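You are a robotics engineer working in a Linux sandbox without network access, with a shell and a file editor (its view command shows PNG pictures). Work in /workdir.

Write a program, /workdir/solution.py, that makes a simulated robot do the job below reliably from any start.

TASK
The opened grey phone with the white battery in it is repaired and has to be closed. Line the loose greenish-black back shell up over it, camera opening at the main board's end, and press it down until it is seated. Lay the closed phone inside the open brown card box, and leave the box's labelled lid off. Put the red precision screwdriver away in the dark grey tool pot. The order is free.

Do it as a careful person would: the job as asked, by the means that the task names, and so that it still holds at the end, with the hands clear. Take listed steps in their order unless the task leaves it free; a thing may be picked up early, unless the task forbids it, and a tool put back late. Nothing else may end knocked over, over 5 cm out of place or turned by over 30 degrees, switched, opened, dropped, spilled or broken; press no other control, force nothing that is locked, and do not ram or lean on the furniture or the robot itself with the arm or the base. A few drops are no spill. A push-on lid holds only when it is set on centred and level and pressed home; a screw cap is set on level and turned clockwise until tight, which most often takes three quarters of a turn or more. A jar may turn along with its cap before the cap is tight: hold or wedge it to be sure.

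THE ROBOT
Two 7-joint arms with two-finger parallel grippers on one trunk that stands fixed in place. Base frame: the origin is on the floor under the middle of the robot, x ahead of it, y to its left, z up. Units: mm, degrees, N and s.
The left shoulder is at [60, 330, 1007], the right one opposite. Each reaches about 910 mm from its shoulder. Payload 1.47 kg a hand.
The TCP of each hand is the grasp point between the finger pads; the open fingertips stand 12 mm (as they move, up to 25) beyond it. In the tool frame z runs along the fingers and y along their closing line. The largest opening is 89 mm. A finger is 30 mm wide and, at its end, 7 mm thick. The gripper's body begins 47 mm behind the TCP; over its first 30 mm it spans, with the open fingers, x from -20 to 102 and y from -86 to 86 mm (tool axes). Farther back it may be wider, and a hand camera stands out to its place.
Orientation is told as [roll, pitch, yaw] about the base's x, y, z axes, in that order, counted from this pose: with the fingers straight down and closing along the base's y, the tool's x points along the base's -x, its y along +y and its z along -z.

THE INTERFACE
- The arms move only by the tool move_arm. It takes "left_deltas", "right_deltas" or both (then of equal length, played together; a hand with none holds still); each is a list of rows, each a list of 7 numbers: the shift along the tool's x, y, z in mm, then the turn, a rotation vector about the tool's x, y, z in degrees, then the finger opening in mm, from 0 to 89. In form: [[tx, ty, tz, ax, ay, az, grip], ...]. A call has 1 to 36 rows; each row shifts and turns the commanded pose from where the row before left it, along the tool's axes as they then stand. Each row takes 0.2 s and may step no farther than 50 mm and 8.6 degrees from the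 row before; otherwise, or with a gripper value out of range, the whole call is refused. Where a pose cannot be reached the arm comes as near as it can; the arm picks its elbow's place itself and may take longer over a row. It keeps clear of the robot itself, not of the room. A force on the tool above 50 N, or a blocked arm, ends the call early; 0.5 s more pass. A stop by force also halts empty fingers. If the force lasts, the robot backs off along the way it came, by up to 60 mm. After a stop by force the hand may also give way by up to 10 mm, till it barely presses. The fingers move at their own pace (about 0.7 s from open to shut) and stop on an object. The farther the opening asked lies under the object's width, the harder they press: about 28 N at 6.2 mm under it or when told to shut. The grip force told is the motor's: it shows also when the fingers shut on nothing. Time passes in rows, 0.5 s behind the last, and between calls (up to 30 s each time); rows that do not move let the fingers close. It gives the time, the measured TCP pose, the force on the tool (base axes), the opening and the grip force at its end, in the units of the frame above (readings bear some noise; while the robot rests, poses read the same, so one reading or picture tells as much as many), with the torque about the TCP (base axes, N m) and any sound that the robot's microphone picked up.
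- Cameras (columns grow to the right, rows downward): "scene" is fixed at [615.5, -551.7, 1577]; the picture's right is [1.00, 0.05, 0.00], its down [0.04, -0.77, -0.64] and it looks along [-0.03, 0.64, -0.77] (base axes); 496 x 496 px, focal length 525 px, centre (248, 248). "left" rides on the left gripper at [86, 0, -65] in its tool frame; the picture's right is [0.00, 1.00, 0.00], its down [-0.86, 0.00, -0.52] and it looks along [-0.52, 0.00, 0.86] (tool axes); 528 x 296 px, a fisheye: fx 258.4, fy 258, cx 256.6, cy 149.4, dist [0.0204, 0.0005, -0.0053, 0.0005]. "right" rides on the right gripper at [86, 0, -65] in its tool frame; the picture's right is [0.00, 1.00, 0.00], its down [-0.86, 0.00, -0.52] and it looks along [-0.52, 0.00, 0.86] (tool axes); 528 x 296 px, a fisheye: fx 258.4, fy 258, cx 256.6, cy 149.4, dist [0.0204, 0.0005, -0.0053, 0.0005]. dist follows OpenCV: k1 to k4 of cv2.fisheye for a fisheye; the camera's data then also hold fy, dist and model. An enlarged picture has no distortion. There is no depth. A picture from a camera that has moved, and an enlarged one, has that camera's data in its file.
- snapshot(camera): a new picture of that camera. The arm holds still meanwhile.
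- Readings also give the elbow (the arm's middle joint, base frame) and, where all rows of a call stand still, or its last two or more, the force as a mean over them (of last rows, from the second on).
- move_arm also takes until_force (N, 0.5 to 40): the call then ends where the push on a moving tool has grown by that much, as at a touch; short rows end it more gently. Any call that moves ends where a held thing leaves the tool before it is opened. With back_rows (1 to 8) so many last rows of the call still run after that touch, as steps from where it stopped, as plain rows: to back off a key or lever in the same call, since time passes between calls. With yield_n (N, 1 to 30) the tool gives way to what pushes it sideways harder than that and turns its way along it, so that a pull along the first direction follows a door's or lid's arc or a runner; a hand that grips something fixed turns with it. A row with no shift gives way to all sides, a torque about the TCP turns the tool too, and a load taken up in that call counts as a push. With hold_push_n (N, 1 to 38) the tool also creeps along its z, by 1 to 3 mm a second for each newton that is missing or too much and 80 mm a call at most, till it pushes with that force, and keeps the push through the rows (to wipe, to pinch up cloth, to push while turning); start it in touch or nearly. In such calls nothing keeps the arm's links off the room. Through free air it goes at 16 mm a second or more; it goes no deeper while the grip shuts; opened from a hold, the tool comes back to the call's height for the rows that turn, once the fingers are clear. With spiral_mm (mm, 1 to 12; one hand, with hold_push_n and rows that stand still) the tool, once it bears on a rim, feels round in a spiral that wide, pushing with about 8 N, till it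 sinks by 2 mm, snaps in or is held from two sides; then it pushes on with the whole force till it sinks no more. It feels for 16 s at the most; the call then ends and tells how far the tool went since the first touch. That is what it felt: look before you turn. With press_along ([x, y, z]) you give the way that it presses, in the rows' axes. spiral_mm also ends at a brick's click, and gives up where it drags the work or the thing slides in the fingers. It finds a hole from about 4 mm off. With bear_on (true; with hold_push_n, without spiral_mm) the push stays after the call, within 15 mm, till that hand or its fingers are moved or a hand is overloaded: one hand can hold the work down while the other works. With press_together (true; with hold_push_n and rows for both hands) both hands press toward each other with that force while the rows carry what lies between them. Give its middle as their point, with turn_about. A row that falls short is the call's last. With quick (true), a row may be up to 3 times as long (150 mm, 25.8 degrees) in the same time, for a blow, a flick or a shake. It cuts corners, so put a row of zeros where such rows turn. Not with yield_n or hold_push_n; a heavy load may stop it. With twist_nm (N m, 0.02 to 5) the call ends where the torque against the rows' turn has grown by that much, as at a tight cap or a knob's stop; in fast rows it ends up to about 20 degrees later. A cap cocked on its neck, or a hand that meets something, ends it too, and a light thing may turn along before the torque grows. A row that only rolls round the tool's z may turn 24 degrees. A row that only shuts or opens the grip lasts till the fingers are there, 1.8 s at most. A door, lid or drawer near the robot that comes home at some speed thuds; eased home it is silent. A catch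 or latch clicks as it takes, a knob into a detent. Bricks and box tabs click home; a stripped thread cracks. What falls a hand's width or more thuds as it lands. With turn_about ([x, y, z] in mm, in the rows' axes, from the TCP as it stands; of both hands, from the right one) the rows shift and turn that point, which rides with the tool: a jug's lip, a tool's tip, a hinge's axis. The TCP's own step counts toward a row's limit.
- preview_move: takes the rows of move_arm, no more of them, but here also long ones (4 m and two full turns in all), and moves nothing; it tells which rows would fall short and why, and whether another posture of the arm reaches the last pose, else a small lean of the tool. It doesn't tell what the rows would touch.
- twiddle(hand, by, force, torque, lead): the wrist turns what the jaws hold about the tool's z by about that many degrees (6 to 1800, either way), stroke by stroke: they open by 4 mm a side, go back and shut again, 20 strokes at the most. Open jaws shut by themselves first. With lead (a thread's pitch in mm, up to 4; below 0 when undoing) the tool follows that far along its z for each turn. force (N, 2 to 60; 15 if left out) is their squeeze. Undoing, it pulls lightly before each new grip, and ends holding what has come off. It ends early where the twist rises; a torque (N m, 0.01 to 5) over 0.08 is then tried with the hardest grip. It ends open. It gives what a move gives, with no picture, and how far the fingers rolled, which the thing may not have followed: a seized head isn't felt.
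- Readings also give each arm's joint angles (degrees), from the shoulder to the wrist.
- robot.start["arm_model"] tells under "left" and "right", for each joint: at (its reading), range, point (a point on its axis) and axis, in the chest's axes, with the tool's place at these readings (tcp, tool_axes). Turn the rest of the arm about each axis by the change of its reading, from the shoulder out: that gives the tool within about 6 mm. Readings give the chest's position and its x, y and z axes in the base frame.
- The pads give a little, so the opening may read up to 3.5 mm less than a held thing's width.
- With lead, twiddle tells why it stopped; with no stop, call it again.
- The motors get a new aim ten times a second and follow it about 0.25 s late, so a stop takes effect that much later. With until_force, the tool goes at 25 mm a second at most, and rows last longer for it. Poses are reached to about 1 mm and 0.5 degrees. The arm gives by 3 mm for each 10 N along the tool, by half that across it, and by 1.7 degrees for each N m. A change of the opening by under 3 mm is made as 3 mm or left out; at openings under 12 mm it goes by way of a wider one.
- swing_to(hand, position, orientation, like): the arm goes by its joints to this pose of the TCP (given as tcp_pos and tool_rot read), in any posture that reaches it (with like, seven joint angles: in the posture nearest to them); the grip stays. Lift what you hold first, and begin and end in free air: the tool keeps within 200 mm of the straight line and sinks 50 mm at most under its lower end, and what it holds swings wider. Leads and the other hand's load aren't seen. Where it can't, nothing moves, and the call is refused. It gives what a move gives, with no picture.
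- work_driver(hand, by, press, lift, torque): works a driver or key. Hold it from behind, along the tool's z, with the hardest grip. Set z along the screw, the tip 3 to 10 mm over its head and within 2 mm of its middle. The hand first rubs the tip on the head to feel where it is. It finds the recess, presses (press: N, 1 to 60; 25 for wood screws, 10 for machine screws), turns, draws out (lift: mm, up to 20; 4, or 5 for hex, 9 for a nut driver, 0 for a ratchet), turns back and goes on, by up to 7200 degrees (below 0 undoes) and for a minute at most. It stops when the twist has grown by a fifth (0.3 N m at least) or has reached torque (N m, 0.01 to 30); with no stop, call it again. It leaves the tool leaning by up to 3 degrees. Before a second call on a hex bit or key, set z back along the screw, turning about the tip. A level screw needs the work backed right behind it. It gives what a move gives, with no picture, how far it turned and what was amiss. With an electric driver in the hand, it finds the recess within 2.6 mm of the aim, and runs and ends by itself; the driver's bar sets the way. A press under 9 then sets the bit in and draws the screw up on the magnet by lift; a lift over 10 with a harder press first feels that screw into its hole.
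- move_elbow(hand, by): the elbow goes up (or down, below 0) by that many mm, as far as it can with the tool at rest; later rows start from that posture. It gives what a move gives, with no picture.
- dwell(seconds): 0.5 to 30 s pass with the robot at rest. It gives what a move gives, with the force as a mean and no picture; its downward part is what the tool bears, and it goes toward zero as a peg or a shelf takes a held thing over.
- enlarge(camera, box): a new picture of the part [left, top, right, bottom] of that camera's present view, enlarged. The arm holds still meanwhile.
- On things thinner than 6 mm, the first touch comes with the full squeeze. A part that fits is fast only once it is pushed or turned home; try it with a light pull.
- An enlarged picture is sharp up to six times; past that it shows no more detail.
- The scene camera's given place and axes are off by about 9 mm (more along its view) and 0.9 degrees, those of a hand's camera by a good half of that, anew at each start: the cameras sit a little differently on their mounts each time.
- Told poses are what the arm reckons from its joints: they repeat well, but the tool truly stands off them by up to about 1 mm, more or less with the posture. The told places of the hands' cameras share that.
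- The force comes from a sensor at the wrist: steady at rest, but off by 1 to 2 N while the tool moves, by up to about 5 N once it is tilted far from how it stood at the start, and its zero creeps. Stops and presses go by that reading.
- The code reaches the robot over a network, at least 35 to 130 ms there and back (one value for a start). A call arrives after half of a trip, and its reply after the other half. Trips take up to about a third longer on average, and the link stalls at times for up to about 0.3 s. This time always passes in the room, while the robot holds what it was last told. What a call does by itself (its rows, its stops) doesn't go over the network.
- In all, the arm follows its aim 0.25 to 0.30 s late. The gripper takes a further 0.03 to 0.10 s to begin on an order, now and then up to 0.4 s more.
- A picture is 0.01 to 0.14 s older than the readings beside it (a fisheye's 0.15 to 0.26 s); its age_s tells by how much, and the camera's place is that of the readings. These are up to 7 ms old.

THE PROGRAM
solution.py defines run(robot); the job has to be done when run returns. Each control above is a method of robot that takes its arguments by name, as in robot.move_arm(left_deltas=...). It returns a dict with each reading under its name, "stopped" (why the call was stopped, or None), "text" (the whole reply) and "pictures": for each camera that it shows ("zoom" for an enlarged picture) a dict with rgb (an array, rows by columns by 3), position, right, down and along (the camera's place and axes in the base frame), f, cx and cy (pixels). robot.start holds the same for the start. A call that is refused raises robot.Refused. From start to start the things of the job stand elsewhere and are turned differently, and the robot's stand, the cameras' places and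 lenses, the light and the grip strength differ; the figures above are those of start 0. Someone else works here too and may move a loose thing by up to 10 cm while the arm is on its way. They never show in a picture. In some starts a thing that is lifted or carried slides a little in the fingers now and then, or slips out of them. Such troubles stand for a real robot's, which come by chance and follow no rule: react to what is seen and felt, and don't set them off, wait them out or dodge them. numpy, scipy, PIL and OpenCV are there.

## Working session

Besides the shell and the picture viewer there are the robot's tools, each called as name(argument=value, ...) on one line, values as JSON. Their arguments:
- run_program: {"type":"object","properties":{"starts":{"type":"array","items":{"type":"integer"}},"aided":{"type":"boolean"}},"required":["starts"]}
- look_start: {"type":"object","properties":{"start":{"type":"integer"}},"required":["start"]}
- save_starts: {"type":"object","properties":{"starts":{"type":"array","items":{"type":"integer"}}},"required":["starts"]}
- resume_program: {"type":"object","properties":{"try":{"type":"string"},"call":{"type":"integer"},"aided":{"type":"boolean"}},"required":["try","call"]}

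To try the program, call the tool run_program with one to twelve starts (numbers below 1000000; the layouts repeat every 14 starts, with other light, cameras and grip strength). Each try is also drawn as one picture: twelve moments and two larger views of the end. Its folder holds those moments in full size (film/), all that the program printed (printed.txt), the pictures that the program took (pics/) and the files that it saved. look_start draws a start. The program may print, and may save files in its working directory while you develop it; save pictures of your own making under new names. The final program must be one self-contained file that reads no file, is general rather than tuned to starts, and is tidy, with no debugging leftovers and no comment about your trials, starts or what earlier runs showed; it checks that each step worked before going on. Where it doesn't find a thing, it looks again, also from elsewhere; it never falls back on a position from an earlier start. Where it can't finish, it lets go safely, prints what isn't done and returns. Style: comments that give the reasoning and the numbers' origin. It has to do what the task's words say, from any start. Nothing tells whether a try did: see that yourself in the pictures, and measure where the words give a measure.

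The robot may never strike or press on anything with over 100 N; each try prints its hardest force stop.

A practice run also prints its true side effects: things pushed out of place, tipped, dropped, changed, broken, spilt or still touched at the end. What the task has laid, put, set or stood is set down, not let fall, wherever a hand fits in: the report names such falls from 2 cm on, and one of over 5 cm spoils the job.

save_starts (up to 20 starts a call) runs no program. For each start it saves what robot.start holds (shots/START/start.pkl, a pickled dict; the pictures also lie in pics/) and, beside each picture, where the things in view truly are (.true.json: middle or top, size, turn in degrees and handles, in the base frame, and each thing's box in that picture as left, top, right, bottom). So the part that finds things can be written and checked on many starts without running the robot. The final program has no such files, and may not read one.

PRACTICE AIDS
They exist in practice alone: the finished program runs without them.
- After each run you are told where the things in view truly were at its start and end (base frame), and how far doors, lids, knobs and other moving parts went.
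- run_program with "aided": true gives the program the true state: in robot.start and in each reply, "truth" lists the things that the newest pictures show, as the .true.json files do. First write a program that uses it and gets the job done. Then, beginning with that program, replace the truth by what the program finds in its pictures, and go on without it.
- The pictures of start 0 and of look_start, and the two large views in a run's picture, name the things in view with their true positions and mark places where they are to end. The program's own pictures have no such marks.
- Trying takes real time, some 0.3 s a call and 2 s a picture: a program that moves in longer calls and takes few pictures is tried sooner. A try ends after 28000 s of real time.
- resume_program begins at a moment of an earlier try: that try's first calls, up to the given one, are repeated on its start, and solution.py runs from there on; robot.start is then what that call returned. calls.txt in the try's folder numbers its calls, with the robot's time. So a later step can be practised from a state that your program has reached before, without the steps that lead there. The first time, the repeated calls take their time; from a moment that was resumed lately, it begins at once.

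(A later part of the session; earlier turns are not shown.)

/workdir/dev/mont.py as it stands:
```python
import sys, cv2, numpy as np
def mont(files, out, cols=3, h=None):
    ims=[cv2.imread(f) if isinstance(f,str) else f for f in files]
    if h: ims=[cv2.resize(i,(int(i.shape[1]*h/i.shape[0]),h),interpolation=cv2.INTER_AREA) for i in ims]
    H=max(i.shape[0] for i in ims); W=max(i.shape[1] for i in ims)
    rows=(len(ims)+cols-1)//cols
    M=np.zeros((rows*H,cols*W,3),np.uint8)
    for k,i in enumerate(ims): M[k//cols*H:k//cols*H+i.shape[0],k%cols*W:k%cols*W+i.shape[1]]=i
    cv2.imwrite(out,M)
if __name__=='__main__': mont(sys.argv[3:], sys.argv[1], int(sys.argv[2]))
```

run_program(starts=[1,2,3,4,5,6,7,9,10,11,12,13], aided=true)

```text
start 1: the program ran to its end; ended at 238 s after 139 calls; force stops 0; side effects: none; picture: runs/012_start1/film.png
truly, at the start (base frame, mm): opened grey phone middle [815.0, -29.0, 753.0], turned -90.0 degrees; brown card job box top [671.0, 194.0, 752.0], turned 76.0 degrees; red precision screwdriver middle [644.0, -71.0, 754.0], turned 0.0 degrees; grey tool pot middle [845.0, 226.0, 790.0], turned -53.0 degrees
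truly, at the end (base frame, mm): opened grey phone middle [665.0, 176.0, 772.0], turned -14.0 degrees; brown card job box top [670.0, 193.0, 752.0], turned 76.0 degrees; red precision screwdriver middle [846.0, 233.0, 796.0], turned -165.0 degrees; grey tool pot middle [846.0, 226.0, 790.0], turned -53.0 degrees; brown card job box lid middle [630.0, 500.0, 758.0], turned -90.0 degrees; blue bottle cap middle [838.0, 379.0, 1061.0], turned -50.0 degrees
truly, parts that move: grey phone power key slides from 0 (shut) to 1 (open) mm: -0 at the start, -0 to -0 on the way, -0 at the end; black phone power key slides from 0 (shut) to 1 (open) mm: -0 at the start, -0 to -0 on the way, -0 at the end; clear swing hood turns from 0 (shut) to 72 (open) degrees: -0 at the start, -0 to -0 on the way, -0 at the end
Done: close the phone. Done: lay the phone in the box. Done: put the screwdriver in the pot. | 24 pics 376 s real

start 2: the program ran to its end; ended at 208 s after 125 calls; force stops 0; side effects: none; picture: runs/012_start2/film.png
truly, at the start (base frame, mm): opened grey phone middle [815.0, -79.0, 753.0], turned -90.0 degrees; brown card job box top [534.0, -79.0, 752.0], turned -81.0 degrees; red precision screwdriver middle [644.0, -121.0, 754.0], turned 0.0 degrees; grey tool pot middle [853.0, 157.0, 790.0], turned -126.0 degrees; brown card job box middle [534.0, -79.0, 767.0], turned -81.0 degrees
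truly, at the end (base frame, mm): opened grey phone middle [528.0, -37.0, 757.0], turned 10.0 degrees; brown card job box top [528.0, -45.0, 752.0], turned -81.0 degrees; red precision screwdriver middle [849.0, 158.0, 796.0], turned 156.0 degrees; grey tool pot middle [854.0, 156.0, 790.0], turned -126.0 degrees; brown card job box lid middle [630.0, 450.0, 758.0], turned -90.0 degrees; blue bottle cap middle [838.0, 329.0, 1061.0], turned -50.0 degrees
truly, parts that move: black phone power key slides from 0 (shut) to 1 (open) mm: -0 at the start, -0 to -0 on the way, -0 at the end; watch bracelet end turns from 0 (shut) to 100 (open) degrees: -0 at the start, -0 to -0 on the way, -0 at the end; clear swing hood turns from 0 (shut) to 72 (open) degrees: -0 at the start, -0 to -0 on the way, -0 at the end
Done: close the phone. Done: lay the phone in the box. Done: put the screwdriver in the pot. | 24 pics 339 s real

start 3: the program ran to its end; ended at 206 s after 125 calls; force stops 0; side effects: red driver is still touched; picture: runs/012_start3/film.png
truly, at the start (base frame, mm): opened grey phone middle [765.0, -79.0, 753.0], turned -90.0 degrees; brown card job box top [609.0, 73.0, 752.0], turned -136.0 degrees; red precision screwdriver middle [594.0, -121.0, 754.0], turned 0.0 degrees; grey tool pot middle [869.0, 178.0, 790.0], turned 83.0 degrees; black back shell middle [640.0, -220.0, 754.0], turned -90.0 degrees; brown card job box middle [609.0, 73.0, 767.0], turned -136.0 degrees; loudspeaker module middle [701.0, -99.0, 755.0], turned -90.0 degrees
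truly, at the end (base frame, mm): opened grey phone middle [644.0, 107.0, 757.0], turned -47.0 degrees; brown card job box top [636.0, 100.0, 752.0], turned -136.0 degrees; red precision screwdriver middle [836.0, 183.0, 905.0], turned 100.0 degrees; grey tool pot middle [869.0, 178.0, 790.0], turned 83.0 degrees; large water bottle middle [788.0, 329.0, 907.0], turned -50.0 degrees; steel wristwatch middle [982.0, 112.0, 899.0], turned -62.0 degrees; blue bottle cap middle [788.0, 329.0, 1061.0], turned -50.0 degrees; clear swing hood middle [992.0, 278.0, 943.0], turned to -0.0 degrees (shut 0.0, open 72.0); watch bracelet end middle [1010.0, 128.0, 897.0], turned to -0.0 degrees (shut 0.0, open 100.0); blue swing-hood box middle [1003.0, 278.0, 912.0], turned -90.0 degrees; small black screwdriver middle [904.0, 93.0, 753.0], turned 58.0 degrees; black main board middle [680.0, 141.0, 759.0], turned -47.0 degrees; clear tool bag middle [925.0, 69.0, 755.0]; blue pry stick middle [923.0, 65.0, 753.0], turned -120.0 degrees; black back shell middle [644.0, 107.0, 759.0], turned -47.0 degrees; brown card job box middle [636.0, 100.0, 767.0], turned -136.0 degrees
truly, parts that move: black phone power key slides from 0 (shut) to 1 (open) mm: -0 at the start, -0 to -0 on the way, -0 at the end; clear swing hood turns from 0 (shut) to 72 (open) degrees: -0 at the start, -0 to -0 on the way, -0 at the end; watch bracelet end turns from 0 (shut) to 100 (open) degrees: -0 at the start, -0 to -0 on the way, -0 at the end
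CRASH ^^^^^^^^
  File "solution.py", line 593, in rise
    self.go(shift(z=height) @ self.pose, 15)
    ~~~~~~~^^^^^^^^^^^^^^^^^^^^^^^^^^^^^^^^^
  File "solution.py", line 587, in go
    self.follow(self.path([goal], stride))
    ~~~~~~~~~~~^^^^^^^^^^^^^^^^^^^^^^^^^^^
  File "solution.py", line 584, in follow
    raise Failed(f"the {self.name} arm fell short")
<run_path>.Failed: the left arm fell short

Done: close the phone. Done: lay the phone in the box. Trouble (put the screwdriver in the pot): the screwdriver has left the fingers. Trouble (put the screwdriver in the pot): the left arm fell short. | 27 pics 347 s real

start 4: the program ran to its end; ended at 217 s after 126 calls; force stops 0; side effects: none; picture: runs/012_start4/film.png
truly, at the start (base frame, mm): opened grey phone middle [765.0, -129.0, 753.0], turned -90.0 degrees; brown card job box top [514.0, 94.0, 752.0], turned 84.0 degrees; red precision screwdriver middle [594.0, -171.0, 754.0], turned 0.0 degrees; grey tool pot middle [762.0, 96.0, 790.0], turned 156.0 degrees; brown card job box middle [514.0, 94.0, 767.0], turned 84.0 degrees; black back shell middle [640.0, -270.0, 754.0], turned -90.0 degrees; loudspeaker module middle [701.0, -149.0, 755.0], turned -90.0 degrees
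truly, at the end (base frame, mm): opened grey phone middle [759.0, -127.0, 753.0], turned -90.0 degrees; brown card job box top [514.0, 94.0, 752.0], turned 84.0 degrees; red precision screwdriver middle [766.0, 89.0, 796.0], turned -135.0 degrees; grey tool pot middle [762.0, 96.0, 790.0], turned 156.0 degrees; brown card job box lid middle [580.0, 400.0, 758.0], turned -90.0 degrees; blue bottle cap middle [788.0, 279.0, 1061.0], turned -50.0 degrees
truly, parts that move: black phone power key slides from 0 (shut) to 1 (open) mm: -0 at the start, -0 to -0 on the way, -0 at the end; clear swing hood turns from 0 (shut) to 72 (open) degrees: -0 at the start, -0 to -0 on the way, -0 at the end
Done: close the phone. Trouble (lay the phone in the box): the closed phone has left the fingers. Trouble (lay the phone in the box): the closed phone has left the fingers. Done: put the screwdriver in the pot. | 21 pics 329 s real

start 5: the program ran to its end; ended at 203 s after 113 calls; force stops 0; side effects: none; picture: runs/012_start5/film.png
truly, at the start (base frame, mm): opened grey phone middle [765.0, -79.0, 753.0], turned -90.0 degrees; brown card job box top [565.0, 93.0, 752.0], turned -61.0 degrees; red precision screwdriver middle [594.0, -121.0, 754.0], turned 0.0 degrees; grey tool pot middle [753.0, 131.0, 790.0], turned 176.0 degrees; brown card job box middle [565.0, 93.0, 767.0], turned -61.0 degrees; black back shell middle [640.0, -220.0, 754.0], turned -90.0 degrees
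truly, at the end (base frame, mm): opened grey phone middle [558.0, 107.0, 757.0], turned 30.0 degrees; brown card job box top [562.0, 99.0, 752.0], turned -60.0 degrees; red precision screwdriver middle [758.0, 127.0, 796.0], turned -169.0 degrees; grey tool pot middle [754.0, 132.0, 790.0], turned 176.0 degrees; brown card job box lid middle [580.0, 450.0, 758.0], turned -90.0 degrees; large water bottle middle [788.0, 329.0, 907.0], turned -50.0 degrees
truly, parts that move: black phone power key slides from 0 (shut) to 1 (open) mm: -0 at the start, -0 to -0 on the way, -0 at the end; clear swing hood turns from 0 (shut) to 72 (open) degrees: -0 at the start, -0 to -0 on the way, -0 at the end; watch bracelet end turns from 0 (shut) to 100 (open) degrees: -0 at the start, -0 to -0 on the way, -0 at the end
Done: close the phone. Done: lay the phone in the box. Done: put the screwdriver in the pot. | 24 pics 327 s real

start 6: the program ran to its end; ended at 195 s after 108 calls; force stops 0; side effects: none; picture: runs/012_start6/film.png
truly, at the start (base frame, mm): opened grey phone middle [765.0, -79.0, 753.0], turned -90.0 degrees; brown card job box top [515.0, 224.0, 752.0], turned 173.0 degrees; red precision screwdriver middle [594.0, -121.0, 754.0], turned 0.0 degrees; grey tool pot middle [784.0, 199.0, 790.0], turned -19.0 degrees; brown card job box middle [515.0, 224.0, 767.0], turned 173.0 degrees; blue bottle cap middle [788.0, 329.0, 1061.0], turned -50.0 degrees; large water bottle middle [788.0, 329.0, 907.0], turned -50.0 degrees; brown card job box lid middle [580.0, 450.0, 758.0], turned -90.0 degrees
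truly, at the end (base frame, mm): opened grey phone middle [512.0, 225.0, 757.0], turned -97.0 degrees; brown card job box top [514.0, 225.0, 752.0], turned 172.0 degrees; red precision screwdriver middle [784.0, 197.0, 796.0], turned 70.0 degrees; grey tool pot middle [784.0, 199.0, 790.0], turned -19.0 degrees; brown card job box lid middle [580.0, 450.0, 758.0], turned -90.0 degrees; blue bottle cap middle [788.0, 329.0, 1061.0], turned -50.0 degrees; white phone battery middle [498.0, 226.0, 759.0], turned -97.0 degrees; black back shell middle [512.0, 225.0, 759.0], turned -96.0 degrees; brown card job box middle [514.0, 225.0, 767.0], turned 172.0 degrees; black main board middle [562.0, 219.0, 759.0], turned -97.0 degrees; large water bottle middle [788.0, 329.0, 907.0], turned -50.0 degrees
truly, parts that move: clear swing hood turns from 0 (shut) to 72 (open) degrees: -0 at the start, -0 to -0 on the way, -0 at the end; watch bracelet end turns from 0 (shut) to 100 (open) degrees: -0 at the start, -0 to -0 on the way, -0 at the end
Done: close the phone. Done: lay the phone in the box. Done: put the screwdriver in the pot. | 23 pics 328 s real

start 7: the program ran to its end; ended at 183 s after 102 calls; force stops 0; side effects: none; picture: runs/012_start7/film.png
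truly, at the start (base frame, mm): opened grey phone middle [765.0, -129.0, 753.0], turned -90.0 degrees; brown card job box top [555.0, 185.0, 752.0], turned -96.0 degrees; red precision screwdriver middle [594.0, -171.0, 754.0], turned 0.0 degrees; grey tool pot middle [822.0, 124.0, 790.0], turned 20.0 degrees; brown card job box middle [555.0, 185.0, 767.0], turned -96.0 degrees; black back shell middle [640.0, -270.0, 754.0], turned -90.0 degrees; loudspeaker module middle [701.0, -149.0, 755.0], turned -90.0 degrees; blue bottle cap middle [788.0, 279.0, 1061.0], turned -50.0 degrees
truly, at the end (base frame, mm): opened grey phone middle [553.0, 166.0, 772.0], turned -6.0 degrees; brown card job box top [555.0, 184.0, 752.0], turned -96.0 degrees; red precision screwdriver middle [826.0, 125.0, 796.0], turned 97.0 degrees; grey tool pot middle [823.0, 125.0, 790.0], turned 20.0 degrees; brown card job box lid middle [580.0, 400.0, 758.0], turned -90.0 degrees; blue bottle cap middle [788.0, 279.0, 1061.0], turned -50.0 degrees
truly, parts that move: black phone power key slides from 0 (shut) to 1 (open) mm: -0 at the start, -0 to -0 on the way, -0 at the end; clear swing hood turns from 0 (shut) to 72 (open) degrees: -0 at the start, -0 to -0 on the way, -0 at the end
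Done: close the phone. Done: lay the phone in the box. Done: put the screwdriver in the pot. | 21 pics 302 s real

start 9: the program ran to its end; ended at 239 s after 138 calls; force stops 0; side effects: none; picture: runs/012_start9/film.png
truly, at the start (base frame, mm): opened grey phone middle [815.0, -79.0, 753.0], turned -90.0 degrees; brown card job box top [685.0, 171.0, 752.0], turned 78.0 degrees; red precision screwdriver middle [644.0, -121.0, 754.0], turned 0.0 degrees; grey tool pot middle [918.0, 175.0, 790.0], turned -92.0 degrees; brown card job box middle [685.0, 171.0, 767.0], turned 78.0 degrees; black back shell middle [690.0, -220.0, 754.0], turned -90.0 degrees; brown card job box lid middle [630.0, 450.0, 758.0], turned -90.0 degrees; blue bottle cap middle [838.0, 329.0, 1061.0], turned -50.0 degrees; loudspeaker module middle [751.0, -98.0, 755.0], turned -90.0 degrees
truly, at the end (base frame, mm): opened grey phone middle [685.0, 170.0, 757.0], turned -11.0 degrees; brown card job box top [685.0, 170.0, 752.0], turned 78.0 degrees; red precision screwdriver middle [922.0, 178.0, 796.0], turned -44.0 degrees; grey tool pot middle [919.0, 175.0, 790.0], turned -92.0 degrees; brown card job box lid middle [630.0, 450.0, 758.0], turned -90.0 degrees; blue bottle cap middle [838.0, 329.0, 1061.0], turned -50.0 degrees
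truly, parts that move: black phone power key slides from 0 (shut) to 1 (open) mm: -0 at the start, -0 to -0 on the way, -0 at the end; clear swing hood turns from 0 (shut) to 72 (open) degrees: -0 at the start, -0 to -0 on the way, -0 at the end; watch bracelet end turns from 0 (shut) to 100 (open) degrees: -0 at the start, -0 to -0 on the way, -0 at the end
Done: close the phone. Done: lay the phone in the box. Done: put the screwdriver in the pot. | 24 pics 371 s real

start 10: the program ran to its end; ended at 268 s after 154 calls; force stops 0; side effects: none; picture: runs/012_start10/film.png
truly, at the start (base frame, mm): opened grey phone middle [765.0, -79.0, 753.0], turned -90.0 degrees; brown card job box top [635.0, 72.0, 752.0], turned 41.0 degrees; red precision screwdriver middle [594.0, -121.0, 754.0], turned 0.0 degrees; grey tool pot middle [903.0, 297.0, 790.0], turned 76.0 degrees; black back shell middle [640.0, -220.0, 754.0], turned -90.0 degrees; loudspeaker module middle [701.0, -99.0, 755.0], turned -90.0 degrees
truly, at the end (base frame, mm): opened grey phone middle [634.0, 71.0, 757.0], turned -49.0 degrees; brown card job box top [634.0, 71.0, 752.0], turned 41.0 degrees; red precision screwdriver middle [927.0, 287.0, 805.0], turned -126.0 degrees; grey tool pot middle [904.0, 295.0, 790.0], turned 76.0 degrees; brown card job box lid middle [580.0, 450.0, 758.0], turned -90.0 degrees; blue bottle cap middle [788.0, 329.0, 1061.0], turned -50.0 degrees; large water bottle middle [788.0, 329.0, 907.0], turned -50.0 degrees
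truly, parts that move: black phone power key slides from 0 (shut) to 1 (open) mm: -0 at the start, -0 to -0 on the way, -0 at the end; clear swing hood turns from 0 (shut) to 72 (open) degrees: -0 at the start, -0 to -0 on the way, -0 at the end; watch bracelet end turns from 0 (shut) to 100 (open) degrees: -0 at the start, -0 to -0 on the way, -0 at the end
Done: close the phone. Done: lay the phone in the box. Trouble (put the screwdriver in the pot): the screwdriver has left the fingers. Done: put the screwdriver in the pot. | 28 pics 420 s real

start 11: the program ran to its end; ended at 206 s after 117 calls; force stops 0; side effects: none; picture: runs/012_start11/film.png
truly, at the start (base frame, mm): opened grey phone middle [765.0, -129.0, 753.0], turned -90.0 degrees; brown card job box top [619.0, 100.0, 752.0], turned 89.0 degrees; red precision screwdriver middle [594.0, -171.0, 754.0], turned 0.0 degrees; grey tool pot middle [804.0, 170.0, 790.0], turned 4.0 degrees; brown card job box middle [619.0, 100.0, 767.0], turned 89.0 degrees; blue bottle cap middle [788.0, 279.0, 1061.0], turned -50.0 degrees
truly, at the end (base frame, mm): opened grey phone middle [619.0, 103.0, 757.0], turned -1.0 degrees; brown card job box top [619.0, 99.0, 752.0], turned 89.0 degrees; red precision screwdriver middle [800.0, 169.0, 796.0], turned -1.0 degrees; grey tool pot middle [803.0, 169.0, 790.0], turned 4.0 degrees; brown card job box lid middle [580.0, 400.0, 758.0], turned -90.0 degrees; blue bottle cap middle [788.0, 279.0, 1061.0], turned -50.0 degrees
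truly, parts that move: black phone power key slides from 0 (shut) to 1 (open) mm: -0 at the start, -0 to -0 on the way, -0 at the end; watch bracelet end turns from 0 (shut) to 100 (open) degrees: -0 at the start, -0 to -0 on the way, -0 at the end; clear swing hood turns from 0 (shut) to 72 (open) degrees: -0 at the start, -0 to -0 on the way, -0 at the end
Done: close the phone. Done: lay the phone in the box. Done: put the screwdriver in the pot. | 22 pics 326 s real

start 12: the program ran to its end; ended at 189 s after 111 calls; force stops 0; side effects: none; picture: runs/012_start12/film.png
truly, at the start (base frame, mm): opened grey phone middle [715.0, -79.0, 753.0], turned -90.0 degrees; brown card job box top [495.0, 34.0, 752.0], turned 17.0 degrees; red precision screwdriver middle [544.0, -121.0, 754.0], turned 0.0 degrees; grey tool pot middle [697.0, 138.0, 790.0], turned -108.0 degrees; brown card job box middle [495.0, 34.0, 767.0], turned 17.0 degrees; blue bottle cap middle [738.0, 329.0, 1061.0], turned -50.0 degrees
truly, at the end (base frame, mm): opened grey phone middle [514.0, 39.0, 757.0], turned -73.0 degrees; brown card job box top [505.0, 36.0, 752.0], turned 17.0 degrees; red precision screwdriver middle [695.0, 143.0, 796.0], turned -111.0 degrees; grey tool pot middle [697.0, 138.0, 790.0], turned -108.0 degrees; brown card job box lid middle [530.0, 450.0, 758.0], turned -90.0 degrees; large water bottle middle [738.0, 329.0, 907.0], turned -50.0 degrees
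truly, parts that move: clear swing hood turns from 0 (shut) to 72 (open) degrees: -0 at the start, -0 to -0 on the way, -0 at the end; watch bracelet end turns from 0 (shut) to 100 (open) degrees: -0 at the start, -0 to -0 on the way, -0 at the end; black phone power key slides from 0 (shut) to 1 (open) mm: -0 at the start, -0 to -0 on the way, -0 at the end
Done: close the phone. Done: lay the phone in the box. Done: put the screwdriver in the pot. | 22 pics 302 s real

start 13: the program ran to its end; ended at 195 s after 115 calls; force stops 0; side effects: none; picture: runs/012_start13/film.png
truly, at the start (base frame, mm): opened grey phone middle [765.0, -79.0, 753.0], turned -90.0 degrees; brown card job box top [484.0, 141.0, 752.0], turned -94.0 degrees; red precision screwdriver middle [594.0, -121.0, 754.0], turned 0.0 degrees; grey tool pot middle [767.0, 216.0, 790.0], turned -171.0 degrees; black back shell middle [640.0, -220.0, 754.0], turned -90.0 degrees; brown card job box middle [484.0, 141.0, 767.0], turned -94.0 degrees; loudspeaker module middle [701.0, -99.0, 755.0], turned -90.0 degrees
truly, at the end (base frame, mm): opened grey phone middle [484.0, 142.0, 757.0], turned -6.0 degrees; brown card job box top [485.0, 140.0, 752.0], turned -94.0 degrees; red precision screwdriver middle [760.0, 233.0, 802.0], turned 70.0 degrees; grey tool pot middle [767.0, 217.0, 790.0], turned -171.0 degrees; brown card job box lid middle [580.0, 450.0, 758.0], turned -90.0 degrees; blue bottle cap middle [788.0, 329.0, 1061.0], turned -50.0 degrees; black main board middle [489.0, 192.0, 759.0], turned -6.0 degrees; large water bottle middle [788.0, 329.0, 907.0], turned -50.0 degrees
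truly, parts that move: black phone power key slides from 0 (shut) to 1 (open) mm: -0 at the start, -0 to -0 on the way, -0 at the end; clear swing hood turns from 0 (shut) to 72 (open) degrees: -0 at the start, -0 to -0 on the way, -0 at the end
Done: close the phone. Done: lay the phone in the box. Done: put the screwdriver in the pot. | 22 pics 309 s real
```

```bash
cd /workdir/runs; for s in 1 7 2 3 12; do echo "=== $s"; awk '/PICK closed/{p=1} /Done: lay/{p=0} p' 012_start$s/log.txt | grep -v "settle" | cut -c1-190; done
```

```text
=== 1
99 PICK closed phone right
99  #58 travel r [773. -27. 817.  -0.  31.  -1.] n 3 m 15 top 829
100  v10 judge closed phone 0.79 c0.88 ring 0.60/0.00 (815.6 -28.8 750.1 y-0.9)  T[815, -28, 756] y-90.0 t0 z[752.0, 759.0]
111   #67 r at [771.9 -27.8 769.8  -0.   31.1  -0.9] F [0.1 0.1 0.3] w 86.0 touch 
112  v11 fit closed phone 0.81 (815.6 -29.1 749.5 y-0.8)  T[815, -28, 756] y-90.0 t0 z[752.0, 759.0]
114   #70 r at [772.1 -28.5 773.9   0.1  31.1  -0.9] F [-0.1  0.2  0.8] w 76.8  
116 picked True weight 1.9
116  #71 travel r [630.  33. 841.  -0.  21.  75.] n 13 m 12 top 841
119  v12 hold 0.84 d [ 0.8  0.1 -1.6] [0.4 1.  0. ] (641.3 71.6 809.0 y74.6)  T[641, 72, 815] y-15.0 t10 z[798.0, 833.0]
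119  v12 judge box 0.98 c0.80 (668.2 175.8 748.1 y75.2)  T[671, 194, 767] y76.0 t0 z[750.0, 784.0]
119  #73 travel r [658. 138. 813.  -0.  22.  75.] n 5 m -14 top 835
121  v13 hold 0.78 d [-0.1 -0.2  0.2] [ 0.1 -0.2  0.2] (668.9 177.1 782.1 y75.3)  T[668, 178, 788] y-14.0 t9 z[773.0, 804.0]
121  v13 fit box 0.66 (667.0 175.1 748.0 y75.1)  T[671, 194, 767] y76.0 t0 z[750.0, 784.0]
130   #81 r at [656.5 138.  801.7  -0.4  21.9  75.3] F [0.5 0.6 0.7] w 76.8 touch 
131   #82 r at [656.5 138.  801.7  -0.4  21.9  75.3] F [0.  0.2 0.3] w 78.4  
133  v14 judge box 0.01 c0.00 (666.3 176.6 748.0 y75.0)  T[670, 193, 767] y76.0 t0 z[750.0, 784.0]
133  v14 judge closed phone 0.54 c0.95 ring 0.39/0.00 (668.5 175.2 753.4 y77.7)  T[666, 176, 775] y-14.0 t12 z[756.0, 794.0]
=== 7
90 PICK closed phone right
90  #49 travel r [ 721. -128.  817.   -0.   31.    0.] n 5 m 15 top 829
92  v10 judge closed phone 0.84 c0.92 ring 0.70/0.00 (764.2 -127.7 749.4 y0.3)  T[765, -128, 756] y-89.0 t0 z[752.0, 759.0]
103   #58 r at [ 720.6 -127.7  769.    -0.1   30.9    0.3] F [-0.1 -0.1  0.7] w 86.1 touch 
109  v11 fit closed phone 0.86 (764.8 -128.1 748.7 y0.3)  T[765, -128, 756] y-89.0 t0 z[752.0, 759.0]
111   #65 r at [ 720.1 -127.7  773.4   -0.1   30.9    0.3] F [-0.1  0.2  0.4] w 76.3  
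113 picked True weight 1.6
113  #66 travel r [536.  18. 840.  -0.  21.  84.] n 14 m 12 top 840
116  v12 hold 0.89 d [ 0.6 -0.  -1.8] [ 0.4  0.8 -0.2] (540.3 57.8 808.1 y83.6)  T[541, 59, 815] y-6.0 t10 z[798.0, 832.0]
116  v12 judge box 0.94 c0.86 (552.8 166.1 747.1 y84.0)  T[555, 185, 767] y-96.0 t0 z[750.0, 784.0]
116  #68 travel r [549. 127. 812.  -0.  22.  84.] n 5 m -14 top 835
119  v13 hold 0.85 d [-0.5 -0.  -0.3] [-0.3 -0.5  0.1] (552.2 167.0 780.5 y84.1)  T[553, 169, 788] y-6.0 t9 z[771.0, 804.0]
119  v13 fit box 0.88 (552.5 164.8 746.9 y83.9)  T[555, 185, 767] y-96.0 t0 z[750.0, 784.0]
127   #76 r at [548.7 126.2 801.5  -0.3  21.1  84.4] F [-0.3  0.  -0.4] w 76.3 touch 
129   #77 r at [548.6 126.2 801.4  -0.3  21.1  83.9] F [-0.3  0.1  0.1] w 78.3  
131  v14 judge box 0.01 c0.00 (552.8 167.6 747.1 y84.1)  T[555, 184, 767] y-96.0 t0 z[750.0, 784.0]
131  v14 judge closed phone 0.46 c0.99 ring 0.22/0.00 (552.9 164.5 753.6 y84.6)  T[553, 167, 775] y-5.0 t12 z[756.0, 794.0]
=== 2
104 PICK closed phone right
104  #61 travel r [772. -79. 817.  -0.  31.  -1.] n 3 m 15 top 828
106  v10 judge closed phone 0.83 c0.82 ring 0.71/0.00 (816.4 -79.3 751.3 y-0.7)  T[815, -78, 756] y-91.0 t0 z[752.0, 759.0]
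117   #70 r at [772.7 -79.1 769.9   0.2  30.9  -0.7] F [-1.1 -0.1  0.4] w 86.1 touch 
123  v11 fit closed phone 0.86 (816.3 -79.2 750.4 y-0.6)  T[815, -78, 756] y-91.0 t0 z[752.0, 759.0]
125   #77 r at [772.7 -78.5 773.8   0.2  30.9  -0.8] F [-0.8 -0.1  0.6] w 76.5  
126 picked True weight 1.4
126  #78 travel r [ 556. -225.  837.   -0.   21.   99.] n 16 m 12 top 837
131  v12 hold 0.89 d [ 0.2  0.  -0.3] [-0.2  0.6 -0.2] (550.7 -185.6 806.8 y98.5)  T[551, -184, 812] y8.0 t10 z[795.0, 830.0]
131  v12 judge box 0.72 c0.36 (533.6 -78.5 747.4 y98.6)  T[534, -79, 767] y-81.0 t0 z[750.0, 784.0]
131  v13 hold 0.90 d [0.3 0.1 0.1] [ 0.   0.5 -0.1] (550.5 -185.3 806.9 y98.4)  T[551, -184, 812] y8.0 t10 z[795.0, 830.0]
131  v13 find box 0.82 c0.36 (526.6 -34.9 747.1 y99.5)  T[534, -79, 767] y-81.0 t0 z[750.0, 784.0]
131  #81 travel r [ 552. -182.  836.    0.   22.  100.] n 2 m 11 top 837
133  v14 hold 0.88 d [ 0.  0. -0.] [-0.1  0.   0. ] (544.8 -141.9 806.6 y99.7)  T[545, -141, 812] y10.0 t9 z[797.0, 827.0]
133  v14 judge box 0.94 c0.41 (527.3 -34.8 746.8 y99.4)  T[534, -79, 767] y-81.0 t0 z[750.0, 784.0]
133  #83 travel r [534. -73. 810.   0.  22. 100.] n 5 m -14 top 831
135  v15 hold 0.81 d [-0.1 -0.2 -0. ] [ 1.2 -0.9  0.3] (527.2 -33.7 780.0 y99.7)  T[527, -33, 786] y9.0 t9 z[771.0, 801.0]
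135  v15 fit box 0.59 (527.4 -36.4 748.6 y99.7)  T[529, -44, 767] y-81.0 t0 z[750.0, 784.0]
144   #91 r at [534.  -74.5 794.7  -1.   21.6 100. ] F [-0.4  0.2  0. ] w 76.5 touch 
146   #92 r at [534.  -74.6 794.6  -0.9  21.6  99.9] F [-0.2  0.6  0.6] w 78.4  
147  v16 judge box 0.01 c0.00 (527.3 -38.1 748.5 y99.5)  T[528, -45, 767] y-81.0 t0 z[750.0, 784.0]
147  v16 judge closed phone 0.90 c0.91 ring 0.53/0.00 (528.4 -37.0 753.9 y100.1)  T[528, -37, 759] y10.0 t0 z[756.0, 763.0]
=== 3
95 PICK closed phone right
95  #55 travel r [723. -79. 817.  -0.  31.  -0.] n 5 m 15 top 829
97  v10 judge closed phone 0.84 c0.92 ring 0.78/0.00 (765.8 -79.0 749.3 y-0.3)  T[766, -78, 756] y-90.0 t0 z[752.0, 759.0]
103   #60 r at [722.  -79.  769.2  -0.   30.9  -0.4] F [-0.4  0.6  0.5] w 86.0 touch 
104  v11 fit closed phone 0.81 (766.0 -78.8 748.5 y-0.2)  T[766, -78, 756] y-90.0 t0 z[752.0, 759.0]
106   #63 r at [723.1 -78.6 774.1  -0.2  31.3   0.2] F [-0.5  0.4  2.5] w 76.8  
108 picked True weight 2.2
108  #64 travel r [505. -37. 841.  -0.  21.  45.] n 11 m 12 top 841
111  v12 hold 0.84 d [ 0.8  0.1 -2.9] [0.1 0.7 0.3] (532.5 -9.9 807.1 y44.7)  T[533, -9, 814] y-45.0 t10 z[797.0, 832.0]
111  v12 judge box 0.52 c0.67 (608.4 67.8 751.3 y44.6)  T[609, 73, 767] y-136.0 t0 z[750.0, 784.0]
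111  v13 hold 0.85 d [ 0. -0.  0.] [ 0.   0.1 -0. ] (532.5 -9.9 807.1 y44.7)  T[533, -9, 814] y-45.0 t10 z[797.0, 832.0]
111  v13 find box 0.91 c0.67 (644.8 105.8 747.3 y43.8)  T[609, 73, 767] y-136.0 t0 z[750.0, 784.0]
111  #67 travel r [538.   4. 839.  -0.  22.  44.] n 3 m 11 top 840
113  v14 hold 0.82 d [ 0.7  0.1 -0.1] [-0.1  0.6  0.2] (566.2 31.5 806.7 y44.2)  T[566, 32, 815] y-46.0 t9 z[799.0, 831.0]
113  v14 judge box 0.96 c0.71 (644.2 106.3 744.2 y43.4)  T[609, 73, 767] y-136.0 t0 z[750.0, 784.0]
113  #69 travel r [616.  80. 810.  -0.  22.  43.] n 5 m -14 top 833
115  v15 hold 0.81 d [ 0.4  0.1 -0.4] [ 0.  -1.1 -0.1] (645.1 107.3 777.6 y43.5)  T[645, 107, 786] y-46.0 t9 z[771.0, 801.0]
115  v15 fit box 0.65 (644.2 106.5 745.2 y43.5)  T[636, 100, 767] y-136.0 t0 z[750.0, 784.0]
124   #77 r at [616.4  80.6 793.3  -0.   21.5  43. ] F [-0.2  0.2  0.5] w 76.8 touch 
126   #78 r at [616.5  80.7 793.4  -0.1  21.   43.1] F [0.2 0.3 0.2] w 78.5  
128  v16 judge box 0.01 c0.00 (643.0 107.0 743.8 y43.8)  T[636, 100, 767] y-136.0 t0 z[750.0, 784.0]
128  v16 judge closed phone 0.84 c0.84 ring 0.34/0.00 (645.9 107.8 750.1 y43.2)  T[644, 107, 759] y-47.0 t0 z[756.0, 763.0]
=== 12
91 PICK closed phone right
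91  #52 travel r [671. -78. 817.  -0.  31.  -0.] n 6 m 15 top 829
94  v10 judge closed phone 0.84 c0.93 ring 0.65/0.00 (714.4 -78.4 750.4 y0.1)  T[715, -78, 756] y-90.0 t0 z[752.0, 759.0]
105   #61 r at [670.6 -77.8 769.3  -0.   31.1   0.2] F [-0.4  0.1  0.8] w 86.0 touch 
108  v11 fit closed phone 0.87 (714.5 -77.7 749.7 y0.1)  T[715, -78, 756] y-90.0 t0 z[752.0, 759.0]
110   #66 r at [670.9 -78.9 774.   -0.   31.2   0.2] F [-0.5 -0.2  0.7] w 76.8  
112 picked True weight 2.0
112  #67 travel r [371.  -4. 840.  -0.  21.  16.] n 15 m 12 top 840
116  v12 hold 0.81 d [-1.7 -0.4 -0.6] [-0.3 -2.1 -0.4] (406.8 5.4 809.0 y16.3)  T[410, 7, 814] y-73.0 t10 z[797.0, 831.0]
116  v12 judge box 0.99 c0.87 (512.6 38.9 748.2 y16.7)  T[495, 34, 767] y17.0 t0 z[750.0, 784.0]
116  #69 travel r [479.  29. 814.   0.  19.  17.] n 5 m -14 top 834
118  v13 hold 0.87 d [ 3.1  0.7 -2.3] [0.6 2.1 0.9] (516.8 39.8 778.7 y17.3)  T[517, 40, 787] y-73.0 t12 z[766.0, 807.0]
118  v13 fit box 0.67 (513.6 39.5 745.8 y17.0)  T[505, 36, 767] y17.0 t0 z[750.0, 784.0]
127   #77 r at [476.2  28.  793.8  -0.   21.   16.8] F [-0.4 -0.1 -0.9] w 76.8 touch 
128   #78 r at [476.3  28.2 794.   -0.   21.   16.9] F [0.  0.3 0.4] w 78.5  
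130  v14 judge box 0.01 c0.00 (513.3 39.9 745.0 y16.8)  T[505, 36, 767] y17.0 t0 z[750.0, 784.0]
130  v14 judge closed phone 0.81 c0.85 ring 0.56/0.00 (513.9 39.4 752.2 y17.4)  T[514, 39, 759] y-72.0 t0 z[756.0, 763.0]
```

```bash
cd /workdir/runs; echo == 4; awk '/PICK closed/{p=1} /PICK screw/{p=0} p' 012_start4/log.txt | grep -v "settle" | cut -c1-190;  for s in 3 10; do echo "=== $s"; awk '/Done: lay/{p=1} p' 012_start$s/log.txt | grep -v "settle" | cut -c1-170 | head -60; done
```

```text
== 4
106 PICK closed phone right
106  #59 travel r [ 722. -129.  817.   -0.   31.    0.] n 5 m 15 top 829
108  v10 judge closed phone 0.78 c0.93 ring 0.71/0.00 (764.8 -129.2 749.5 y0.6)  T[765, -129, 756] y-89.0 t0 z[752.0, 759.0]
119   #68 r at [ 721.3 -130.   769.     0.1   30.8    0.5] F [ 0.  -0.4  0.4] w 86.0 touch 
126  v11 fit closed phone 0.82 (765.0 -129.1 748.8 y0.7)  T[765, -129, 756] y-89.0 t0 z[752.0, 759.0]
128   #75 r at [ 720.6 -129.6  772.9   -0.1   31.2    0.6] F [-0.3 -0.9  0.2] w 76.4  
129   #76 r at [ 721.5 -129.1  798.1   -0.2   31.3    0.6] F [-0.1 -0.5 -0.5] w 65.6 STOP stopped in row 4 (right hand): the held thing left the tool; the commanded pose is now the measured 
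Trouble (lay the phone in the box): the closed phone has left the fingers.
131 PICK closed phone right
131  #77 travel r [ 721. -130.  816.   -0.   31.    1.] n 1 m 15 top 816
132  v12 judge closed phone 0.82 c0.94 ring 0.73/0.00 (763.9 -128.0 749.2 y0.4)  T[764, -128, 756] y-89.0 t0 z[752.0, 759.0]
144   #86 r at [ 719.8 -127.7  769.2   -0.    31.     0.3] F [ 0.1 -0.6  0.2] w 86.0 touch 
150  v13 fit closed phone 0.79 (764.0 -128.2 748.9 y0.5)  T[764, -128, 756] y-89.0 t0 z[752.0, 759.0]
152   #93 r at [ 720.1 -127.6  773.3   -0.    31.     0.3] F [ 0.1 -0.4  0.4] w 76.4  
154   #94 r at [ 720.7 -127.5  798.5   -0.    31.     0.3] F [ 0.  -0.5 -0.1] w 65.6 STOP stopped in row 4 (right hand): the held thing left the tool; the commanded pose is now the measured 
Trouble (lay the phone in the box): the closed phone has left the fingers.
=== 3
Done: lay the phone in the box.
128 PICK screwdriver right
128  #80 travel r [ 593. -126.  823.   -0.   15.   93.] n 8 m 15 top 850
132  v17 judge screwdriver 0.85 c0.99 (594.2 -121.4 749.8 y93.8)  T[594, -121, 754] y0.0 t88 z[745.0, 762.0]
143   #89 r at [ 594.4 -126.9  777.8   -0.2   14.9   93.9] F [-0.3  0.3  0.5] w 29.6 touch 
149  v18 fit screwdriver 0.84 (593.9 -121.7 749.9 y93.8)  T[594, -121, 754] y0.0 t88 z[745.0, 762.0]
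151   #96 r at [ 594.1 -126.2  779.3    0.1   15.2   93.8] F [-0.2  0.6 -0.4] w 6.8  
153 picked True weight 0.3
153  #97 travel r [ 649. -122.  804.   -0.   15.   20.] n 10 m 15 top 805
156   #98 r at [ 647.8 -121.8  803.5   -0.2   15.1   20.2] F [-0.6  0.5 -0.1] w 0.0 STOP stopped in row 12 (right hand): the held thing left the tool; the commanded pose 
Trouble (put the screwdriver in the pot): the screwdriver has left the fingers.
157 PICK screwdriver right
157  #99 travel r [ 595. -127.  823.   -0.   15.   94.] n 10 m 15 top 832
162  v19 judge screwdriver 0.00 c0.00 (597.6 -148.4 749.8 y-83.9)  T[655, -115, 754] y-74.0 t88 z[745.0, 762.0]
162  v20 find screwdriver 0.81 c0.99 (655.0 -114.5 749.9 y15.5)  T[655, -115, 754] y-74.0 t88 z[745.0, 762.0]
162 picked False weight 0.3
162 PICK screwdriver left
162  #102 travel r [ 420. -440. 1110.   -0.   15.    0.] n 12 m 15 top 1110
168  #103 travel l [ 612. -126.  823.   -0.  -20. -165.] n 25 m 15 top 1098
174  v21 judge screwdriver 0.74 c0.86 (653.6 -115.3 749.8 y15.3)  T[655, -115, 754] y-74.0 t88 z[745.0, 762.0]
174  v22 find screwdriver 0.83 c0.84 (652.2 -116.2 749.5 y14.9)  T[655, -115, 754] y-74.0 t88 z[745.0, 762.0]
181   #109 l at [ 609.3 -127.9  779.    -0.1  -19.9 -165.3] F [ 0.2 -0.3  1. ] w 29.6 touch 
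187  v23 fit screwdriver 0.76 (651.6 -116.3 750.0 y14.7)  T[655, -115, 754] y-74.0 t88 z[745.0, 762.0]
189   #116 l at [ 609.  -127.5  780.4    0.4  -20.2 -164.7] F [0.  0.3 0.3] w 9.9  
191 picked True weight 0.5
191  #118 travel l [771. 192. 946.  -0.  52. -12.] n 44 m 14 top 946
202  v26 judge pot 0.39 c0.99 (869.8 175.0 746.8 y0.0)  T[869, 178, 790] y83.0 t0 z[750.0, 830.0]
202  v27 find pot 0.90 c0.99 (869.1 177.1 750.7 y0.0)  T[869, 178, 790] y83.0 t0 z[750.0, 830.0]
202  #123 travel l [861. 179. 946.  -0.  52. -12.] n 4 m 15 top 946
Trouble (put the screwdriver in the pot): the left arm fell short.
Traceback (most recent call last):
  File "solution.py", line 1021, in run
    step()
    ~~~~^^
  File "solution.py", line 1005, in stow_driver
    arm.travel(above)
    ~~~~~~~~~~^^^^^^^
  File "solution.py", line 590, in travel
    self.follow(self.route(goal))
    ~~~~~~~~~~~^^^^^^^^^^^^^^^^^^
  File "solution.py", line 584, in follow
    raise Failed(f"the {self.name} arm fell short")
<run_path>.Failed: the left arm fell short

During handling of the above exception, another exception occurred:

Traceback (most recent call last):
  File "solution.py", line 1126, in run
    with contextlib.redirect_stdout(buf): _run(_Robot(robot))
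                                          ~~~~^^^^^^^^^^^^^^^
  File "solution.py", line 1026, in run
    job.recover()
    ~~~~~~~~~~~^^
  File "solution.py", line 876, in recover
    arm.rise(100 if arm.pose[2, 3] > BENCH + 70 else 30)
    ~~~~~~~~^^^^^^^^^^^^^^^^^^^^^^^^^^^^^^^^^^^^^^^^^^^^
  File "solution.py", line 593, in rise
    self.go(shift(z=height) @ self.pose, 15)
    ~~~~~~~^^^^^^^^^^^^^^^^^^^^^^^^^^^^^^^^^
  File "solution.py", line 587, in go
=== 10
Done: lay the phone in the box.
140 PICK screwdriver right
140  #86 travel r [ 592. -124.  823.   -0.   15.   94.] n 8 m 15 top 849
144  v15 judge screwdriver 0.83 c0.99 (592.7 -121.6 750.1 y93.9)  T[594, -121, 754] y0.0 t88 z[745.0, 762.0]
151   #91 r at [ 593.2 -126.8  777.5    0.1   15.1   93.8] F [-0.7  0.   0.4] w 30.4 touch 
152  v16 fit screwdriver 0.81 (593.3 -123.3 750.7 y93.8)  T[594, -121, 754] y0.0 t88 z[745.0, 762.0]
154   #94 r at [ 593.2 -126.8  778.8    0.1   15.1   94.3] F [-0.1 -0.2 -0.1] w 6.7  
156   #95 r at [ 593.4 -127.   804.1    0.1   15.1   94.3] F [-0.2 -0.3 -0.2] w 0.0 STOP stopped in row 4 (right hand): the held thing left the tool; the commanded pose i
Trouble (put the screwdriver in the pot): the screwdriver has left the fingers.
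157 PICK screwdriver right
157  #96 travel r [ 593. -127.  823.   -0.   15.   94.] n 1 m 15 top 823
160  v17 judge screwdriver 0.00 c0.00 (593.2 -120.4 750.0 y93.1)  T[608, -116, 754] y180.0 t88 z[745.0, 762.0]
160  v18 find screwdriver 0.90 c0.99 (607.0 -116.8 749.7 y93.7)  T[608, -116, 754] y180.0 t88 z[745.0, 762.0]
160 picked False weight 1.4
160 PICK screwdriver right
160  #99 travel r [ 607. -122.  822.   -0.   15.   94.] n 1 m 15 top 822
165  v19 judge screwdriver 0.84 c0.99 (607.1 -117.2 749.6 y93.7)  T[608, -116, 754] y180.0 t88 z[745.0, 762.0]
176   #108 r at [ 608.5 -122.5  777.7    0.3   14.7   93.6] F [-0.1 -0.1  0.2] w 29.6 touch 
182  v20 fit screwdriver 0.81 (607.4 -118.8 750.1 y93.6)  T[608, -116, 754] y180.0 t88 z[745.0, 762.0]
184   #115 r at [ 607.3 -122.3  778.8   -0.1   15.1   93.7] F [-0.1 -0.4  0.3] w 6.7  
186 picked True weight 0.4
186  #116 travel r [ 664. -147.  804.   -0.   15.   -0.] n 12 m 15 top 804
193   #119 r at [ 663.4 -146.7  778.7    0.1   14.7   -0.3] F [-0.3 -0.5  0.8] w 6.7 touch 
196 PICK screwdriver left
196  #121 travel r [ 420. -440. 1110.   -0.   15.    0.] n 12 m 15 top 1110
202  #122 travel l [ 623. -147.  823.   -0.  -20. -180.] n 27 m 15 top 1101
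208  v21 judge screwdriver 0.65 c0.85 (666.4 -144.7 750.1 y0.1)  T[670, -146, 754] y86.0 t88 z[745.0, 762.0]
208  v22 find screwdriver 0.73 c0.72 (666.8 -144.8 749.7 y-0.4)  T[670, -146, 754] y86.0 t88 z[745.0, 762.0]
220   #132 l at [ 623.  -145.4  778.4    0.   -20.  -180.2] F [ 0.2 -0.4  0.8] w 29.6 touch 
227  v23 fit screwdriver 0.72 (666.1 -145.1 749.8 y0.1)  T[670, -146, 754] y86.0 t88 z[745.0, 762.0]
229   #139 l at [ 623.2 -145.   779.6   -0.   -20.1 -180.7] F [ 0.4 -0.4  1.2] w 10.1  
230 picked True weight 0.2
230  #141 travel l [830. 214. 943.   9.  68.  27.] n 53 m 12 top 943
244  v26 judge pot 0.89 c0.96 (903.6 296.4 750.8 y0.0)  T[903, 297, 790] y76.0 t0 z[750.0, 830.0]
244  #145 travel l [904. 272. 943.   9.  68.  27.] n 4 m 6 top 943
247  v27 judge pot 0.29 c0.98 (904.0 298.1 751.0 y0.0)  T[903, 297, 790] y76.0 t0 z[750.0, 830.0]
258   #149 l at [902.2 272.3 852.4   8.8  68.   27.9] F [ 0.6 -0.9  0.1] w 10.1 touch 
260   #150 l at [902.2 272.3 852.4  10.1  67.9  26.7] F [ 0.5 -0.4 -0.6] w 16.0  
262  #151 travel l [833. 217. 943.   9.  68.  27.] n 3 m 7 top 943
Done: put the screwdriver in the pot.
264  #153 travel l [ 420.  440. 1110.   -0.   15.    0.] n 17 m 15 top 1110
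```

```bash
cd /workdir/runs; python3 ../dev/mont.py /tmp/m.png 3 012_start1/v12.jpg 012_start1/v13.jpg 012_start12/v12.jpg 012_start2/v12.jpg 012_start2/v13.jpg 012_start3/v13.jpg; for s in 1 2 3 4 5 6 7 9 10 11 12 13; do grep -h "find box" 012_start$s/log.txt | head -2 | cut -c1-120; done
```

```text
12  v2 find box 0.84 c0.77 (669.0 175.6 751.0 y74.9) 
12  v2 find box 0.70 c0.37 (536.9 -79.1 747.1 y99.5)  T[534, -79, 767] y-81.0 t0 z[750.0, 784.0]
30  v4 find box 0.84 c0.46 (533.5 -78.5 747.1 y98.9)  T[534, -79, 767] y-81.0 t0 z[750.0, 784.0]
12  v2 find box 0.72 c0.62 (609.3 66.9 751.1 y45.0)  T[609, 73, 767] y-136.0 t0 z[750.0, 784.0]
111  v13 find box 0.91 c0.67 (644.8 105.8 747.3 y43.8)  T[609, 73, 767] y-136.0 t0 z[750.0, 784.0]
13  v2 find box 0.72 c0.85 (517.3 93.5 748.2 y84.8)  T[514, 94, 767] y84.0 t0 z[750.0, 784.0]
13  v2 find box 0.92 c0.85 (564.5 99.6 748.9 y119.1)  T[565, 93, 767] y-61.0 t0 z[750.0, 784.0]
122  v13 find box 0.97 c0.87 (556.3 107.4 746.7 y119.2)  T[565, 93, 767] y-61.0 t0 z[750.0, 784.0]
12  v2 find box 0.54 c0.57 (757.4 -319.8 750.0 y88.4)  T[515, 224, 767] y173.0 t0 z[750.0, 784.0]
30  v4 find box 0.89 c0.80 (513.5 227.6 747.6 y172.4)  T[515, 224, 767] y173.0 t0 z[750.0, 784.0]
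12  v2 find box 0.94 c0.83 (551.6 166.2 750.3 y83.8) 
12  v2 find box 0.96 c0.78 (686.4 168.8 750.8 y77.8) 
12  v2 find box 0.84 c0.76 (634.5 72.4 749.9 y41.4)  T[635, 72, 767] y41.0 t0 z[750.0, 784.0]
12  v2 find box 0.91 c0.76 (618.1 101.9 749.6 y89.2)  T[619, 100, 767] y89.0 t0 z[750.0, 784.0]
12  v2 find box 0.71 c0.69 (513.0 37.6 750.4 y16.5)  T[495, 34, 767] y17.0 t0 z[750.0, 784.0]
12  v2 find box 0.95 c0.52 (488.1 142.2 749.6 y85.6) 
```

View /tmp/m.png

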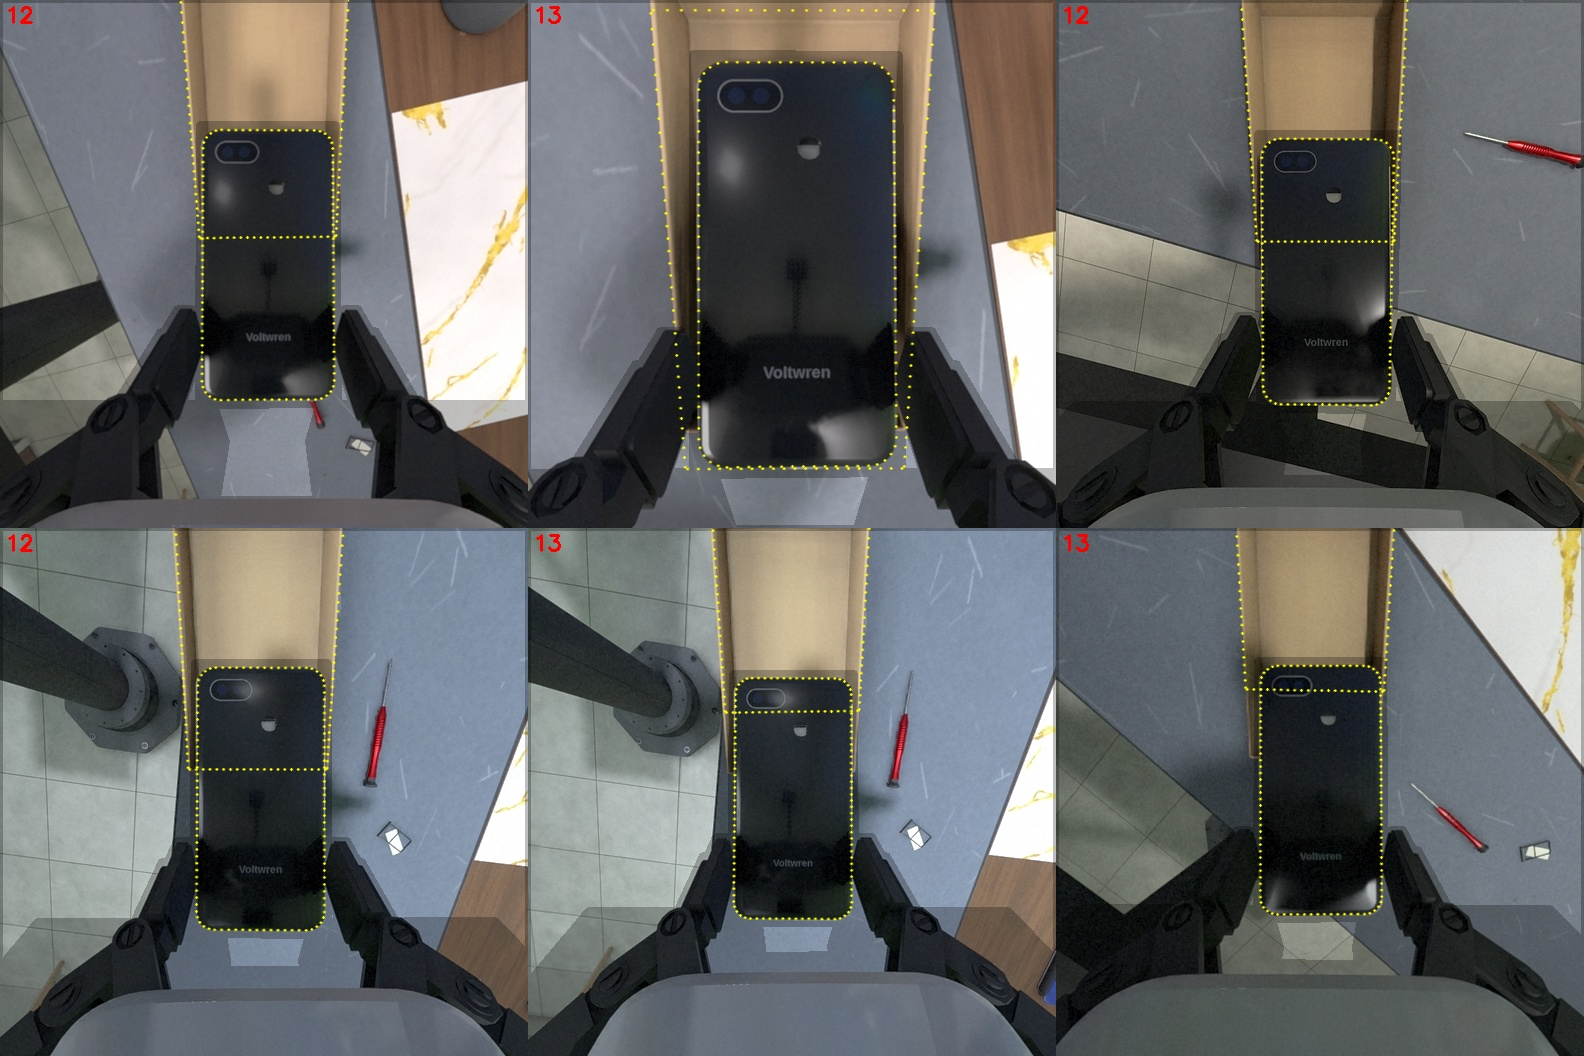

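```bash
cd /workdir/runs; python3 ../dev/mont.py /tmp/m.png 3 012_start1/v02.jpg 012_start7/v02.jpg 012_start12/v02.jpg 012_start3/v02.jpg 012_start6/v04.jpg 012_start2/v04.jpg
```

```text
(no output)
```

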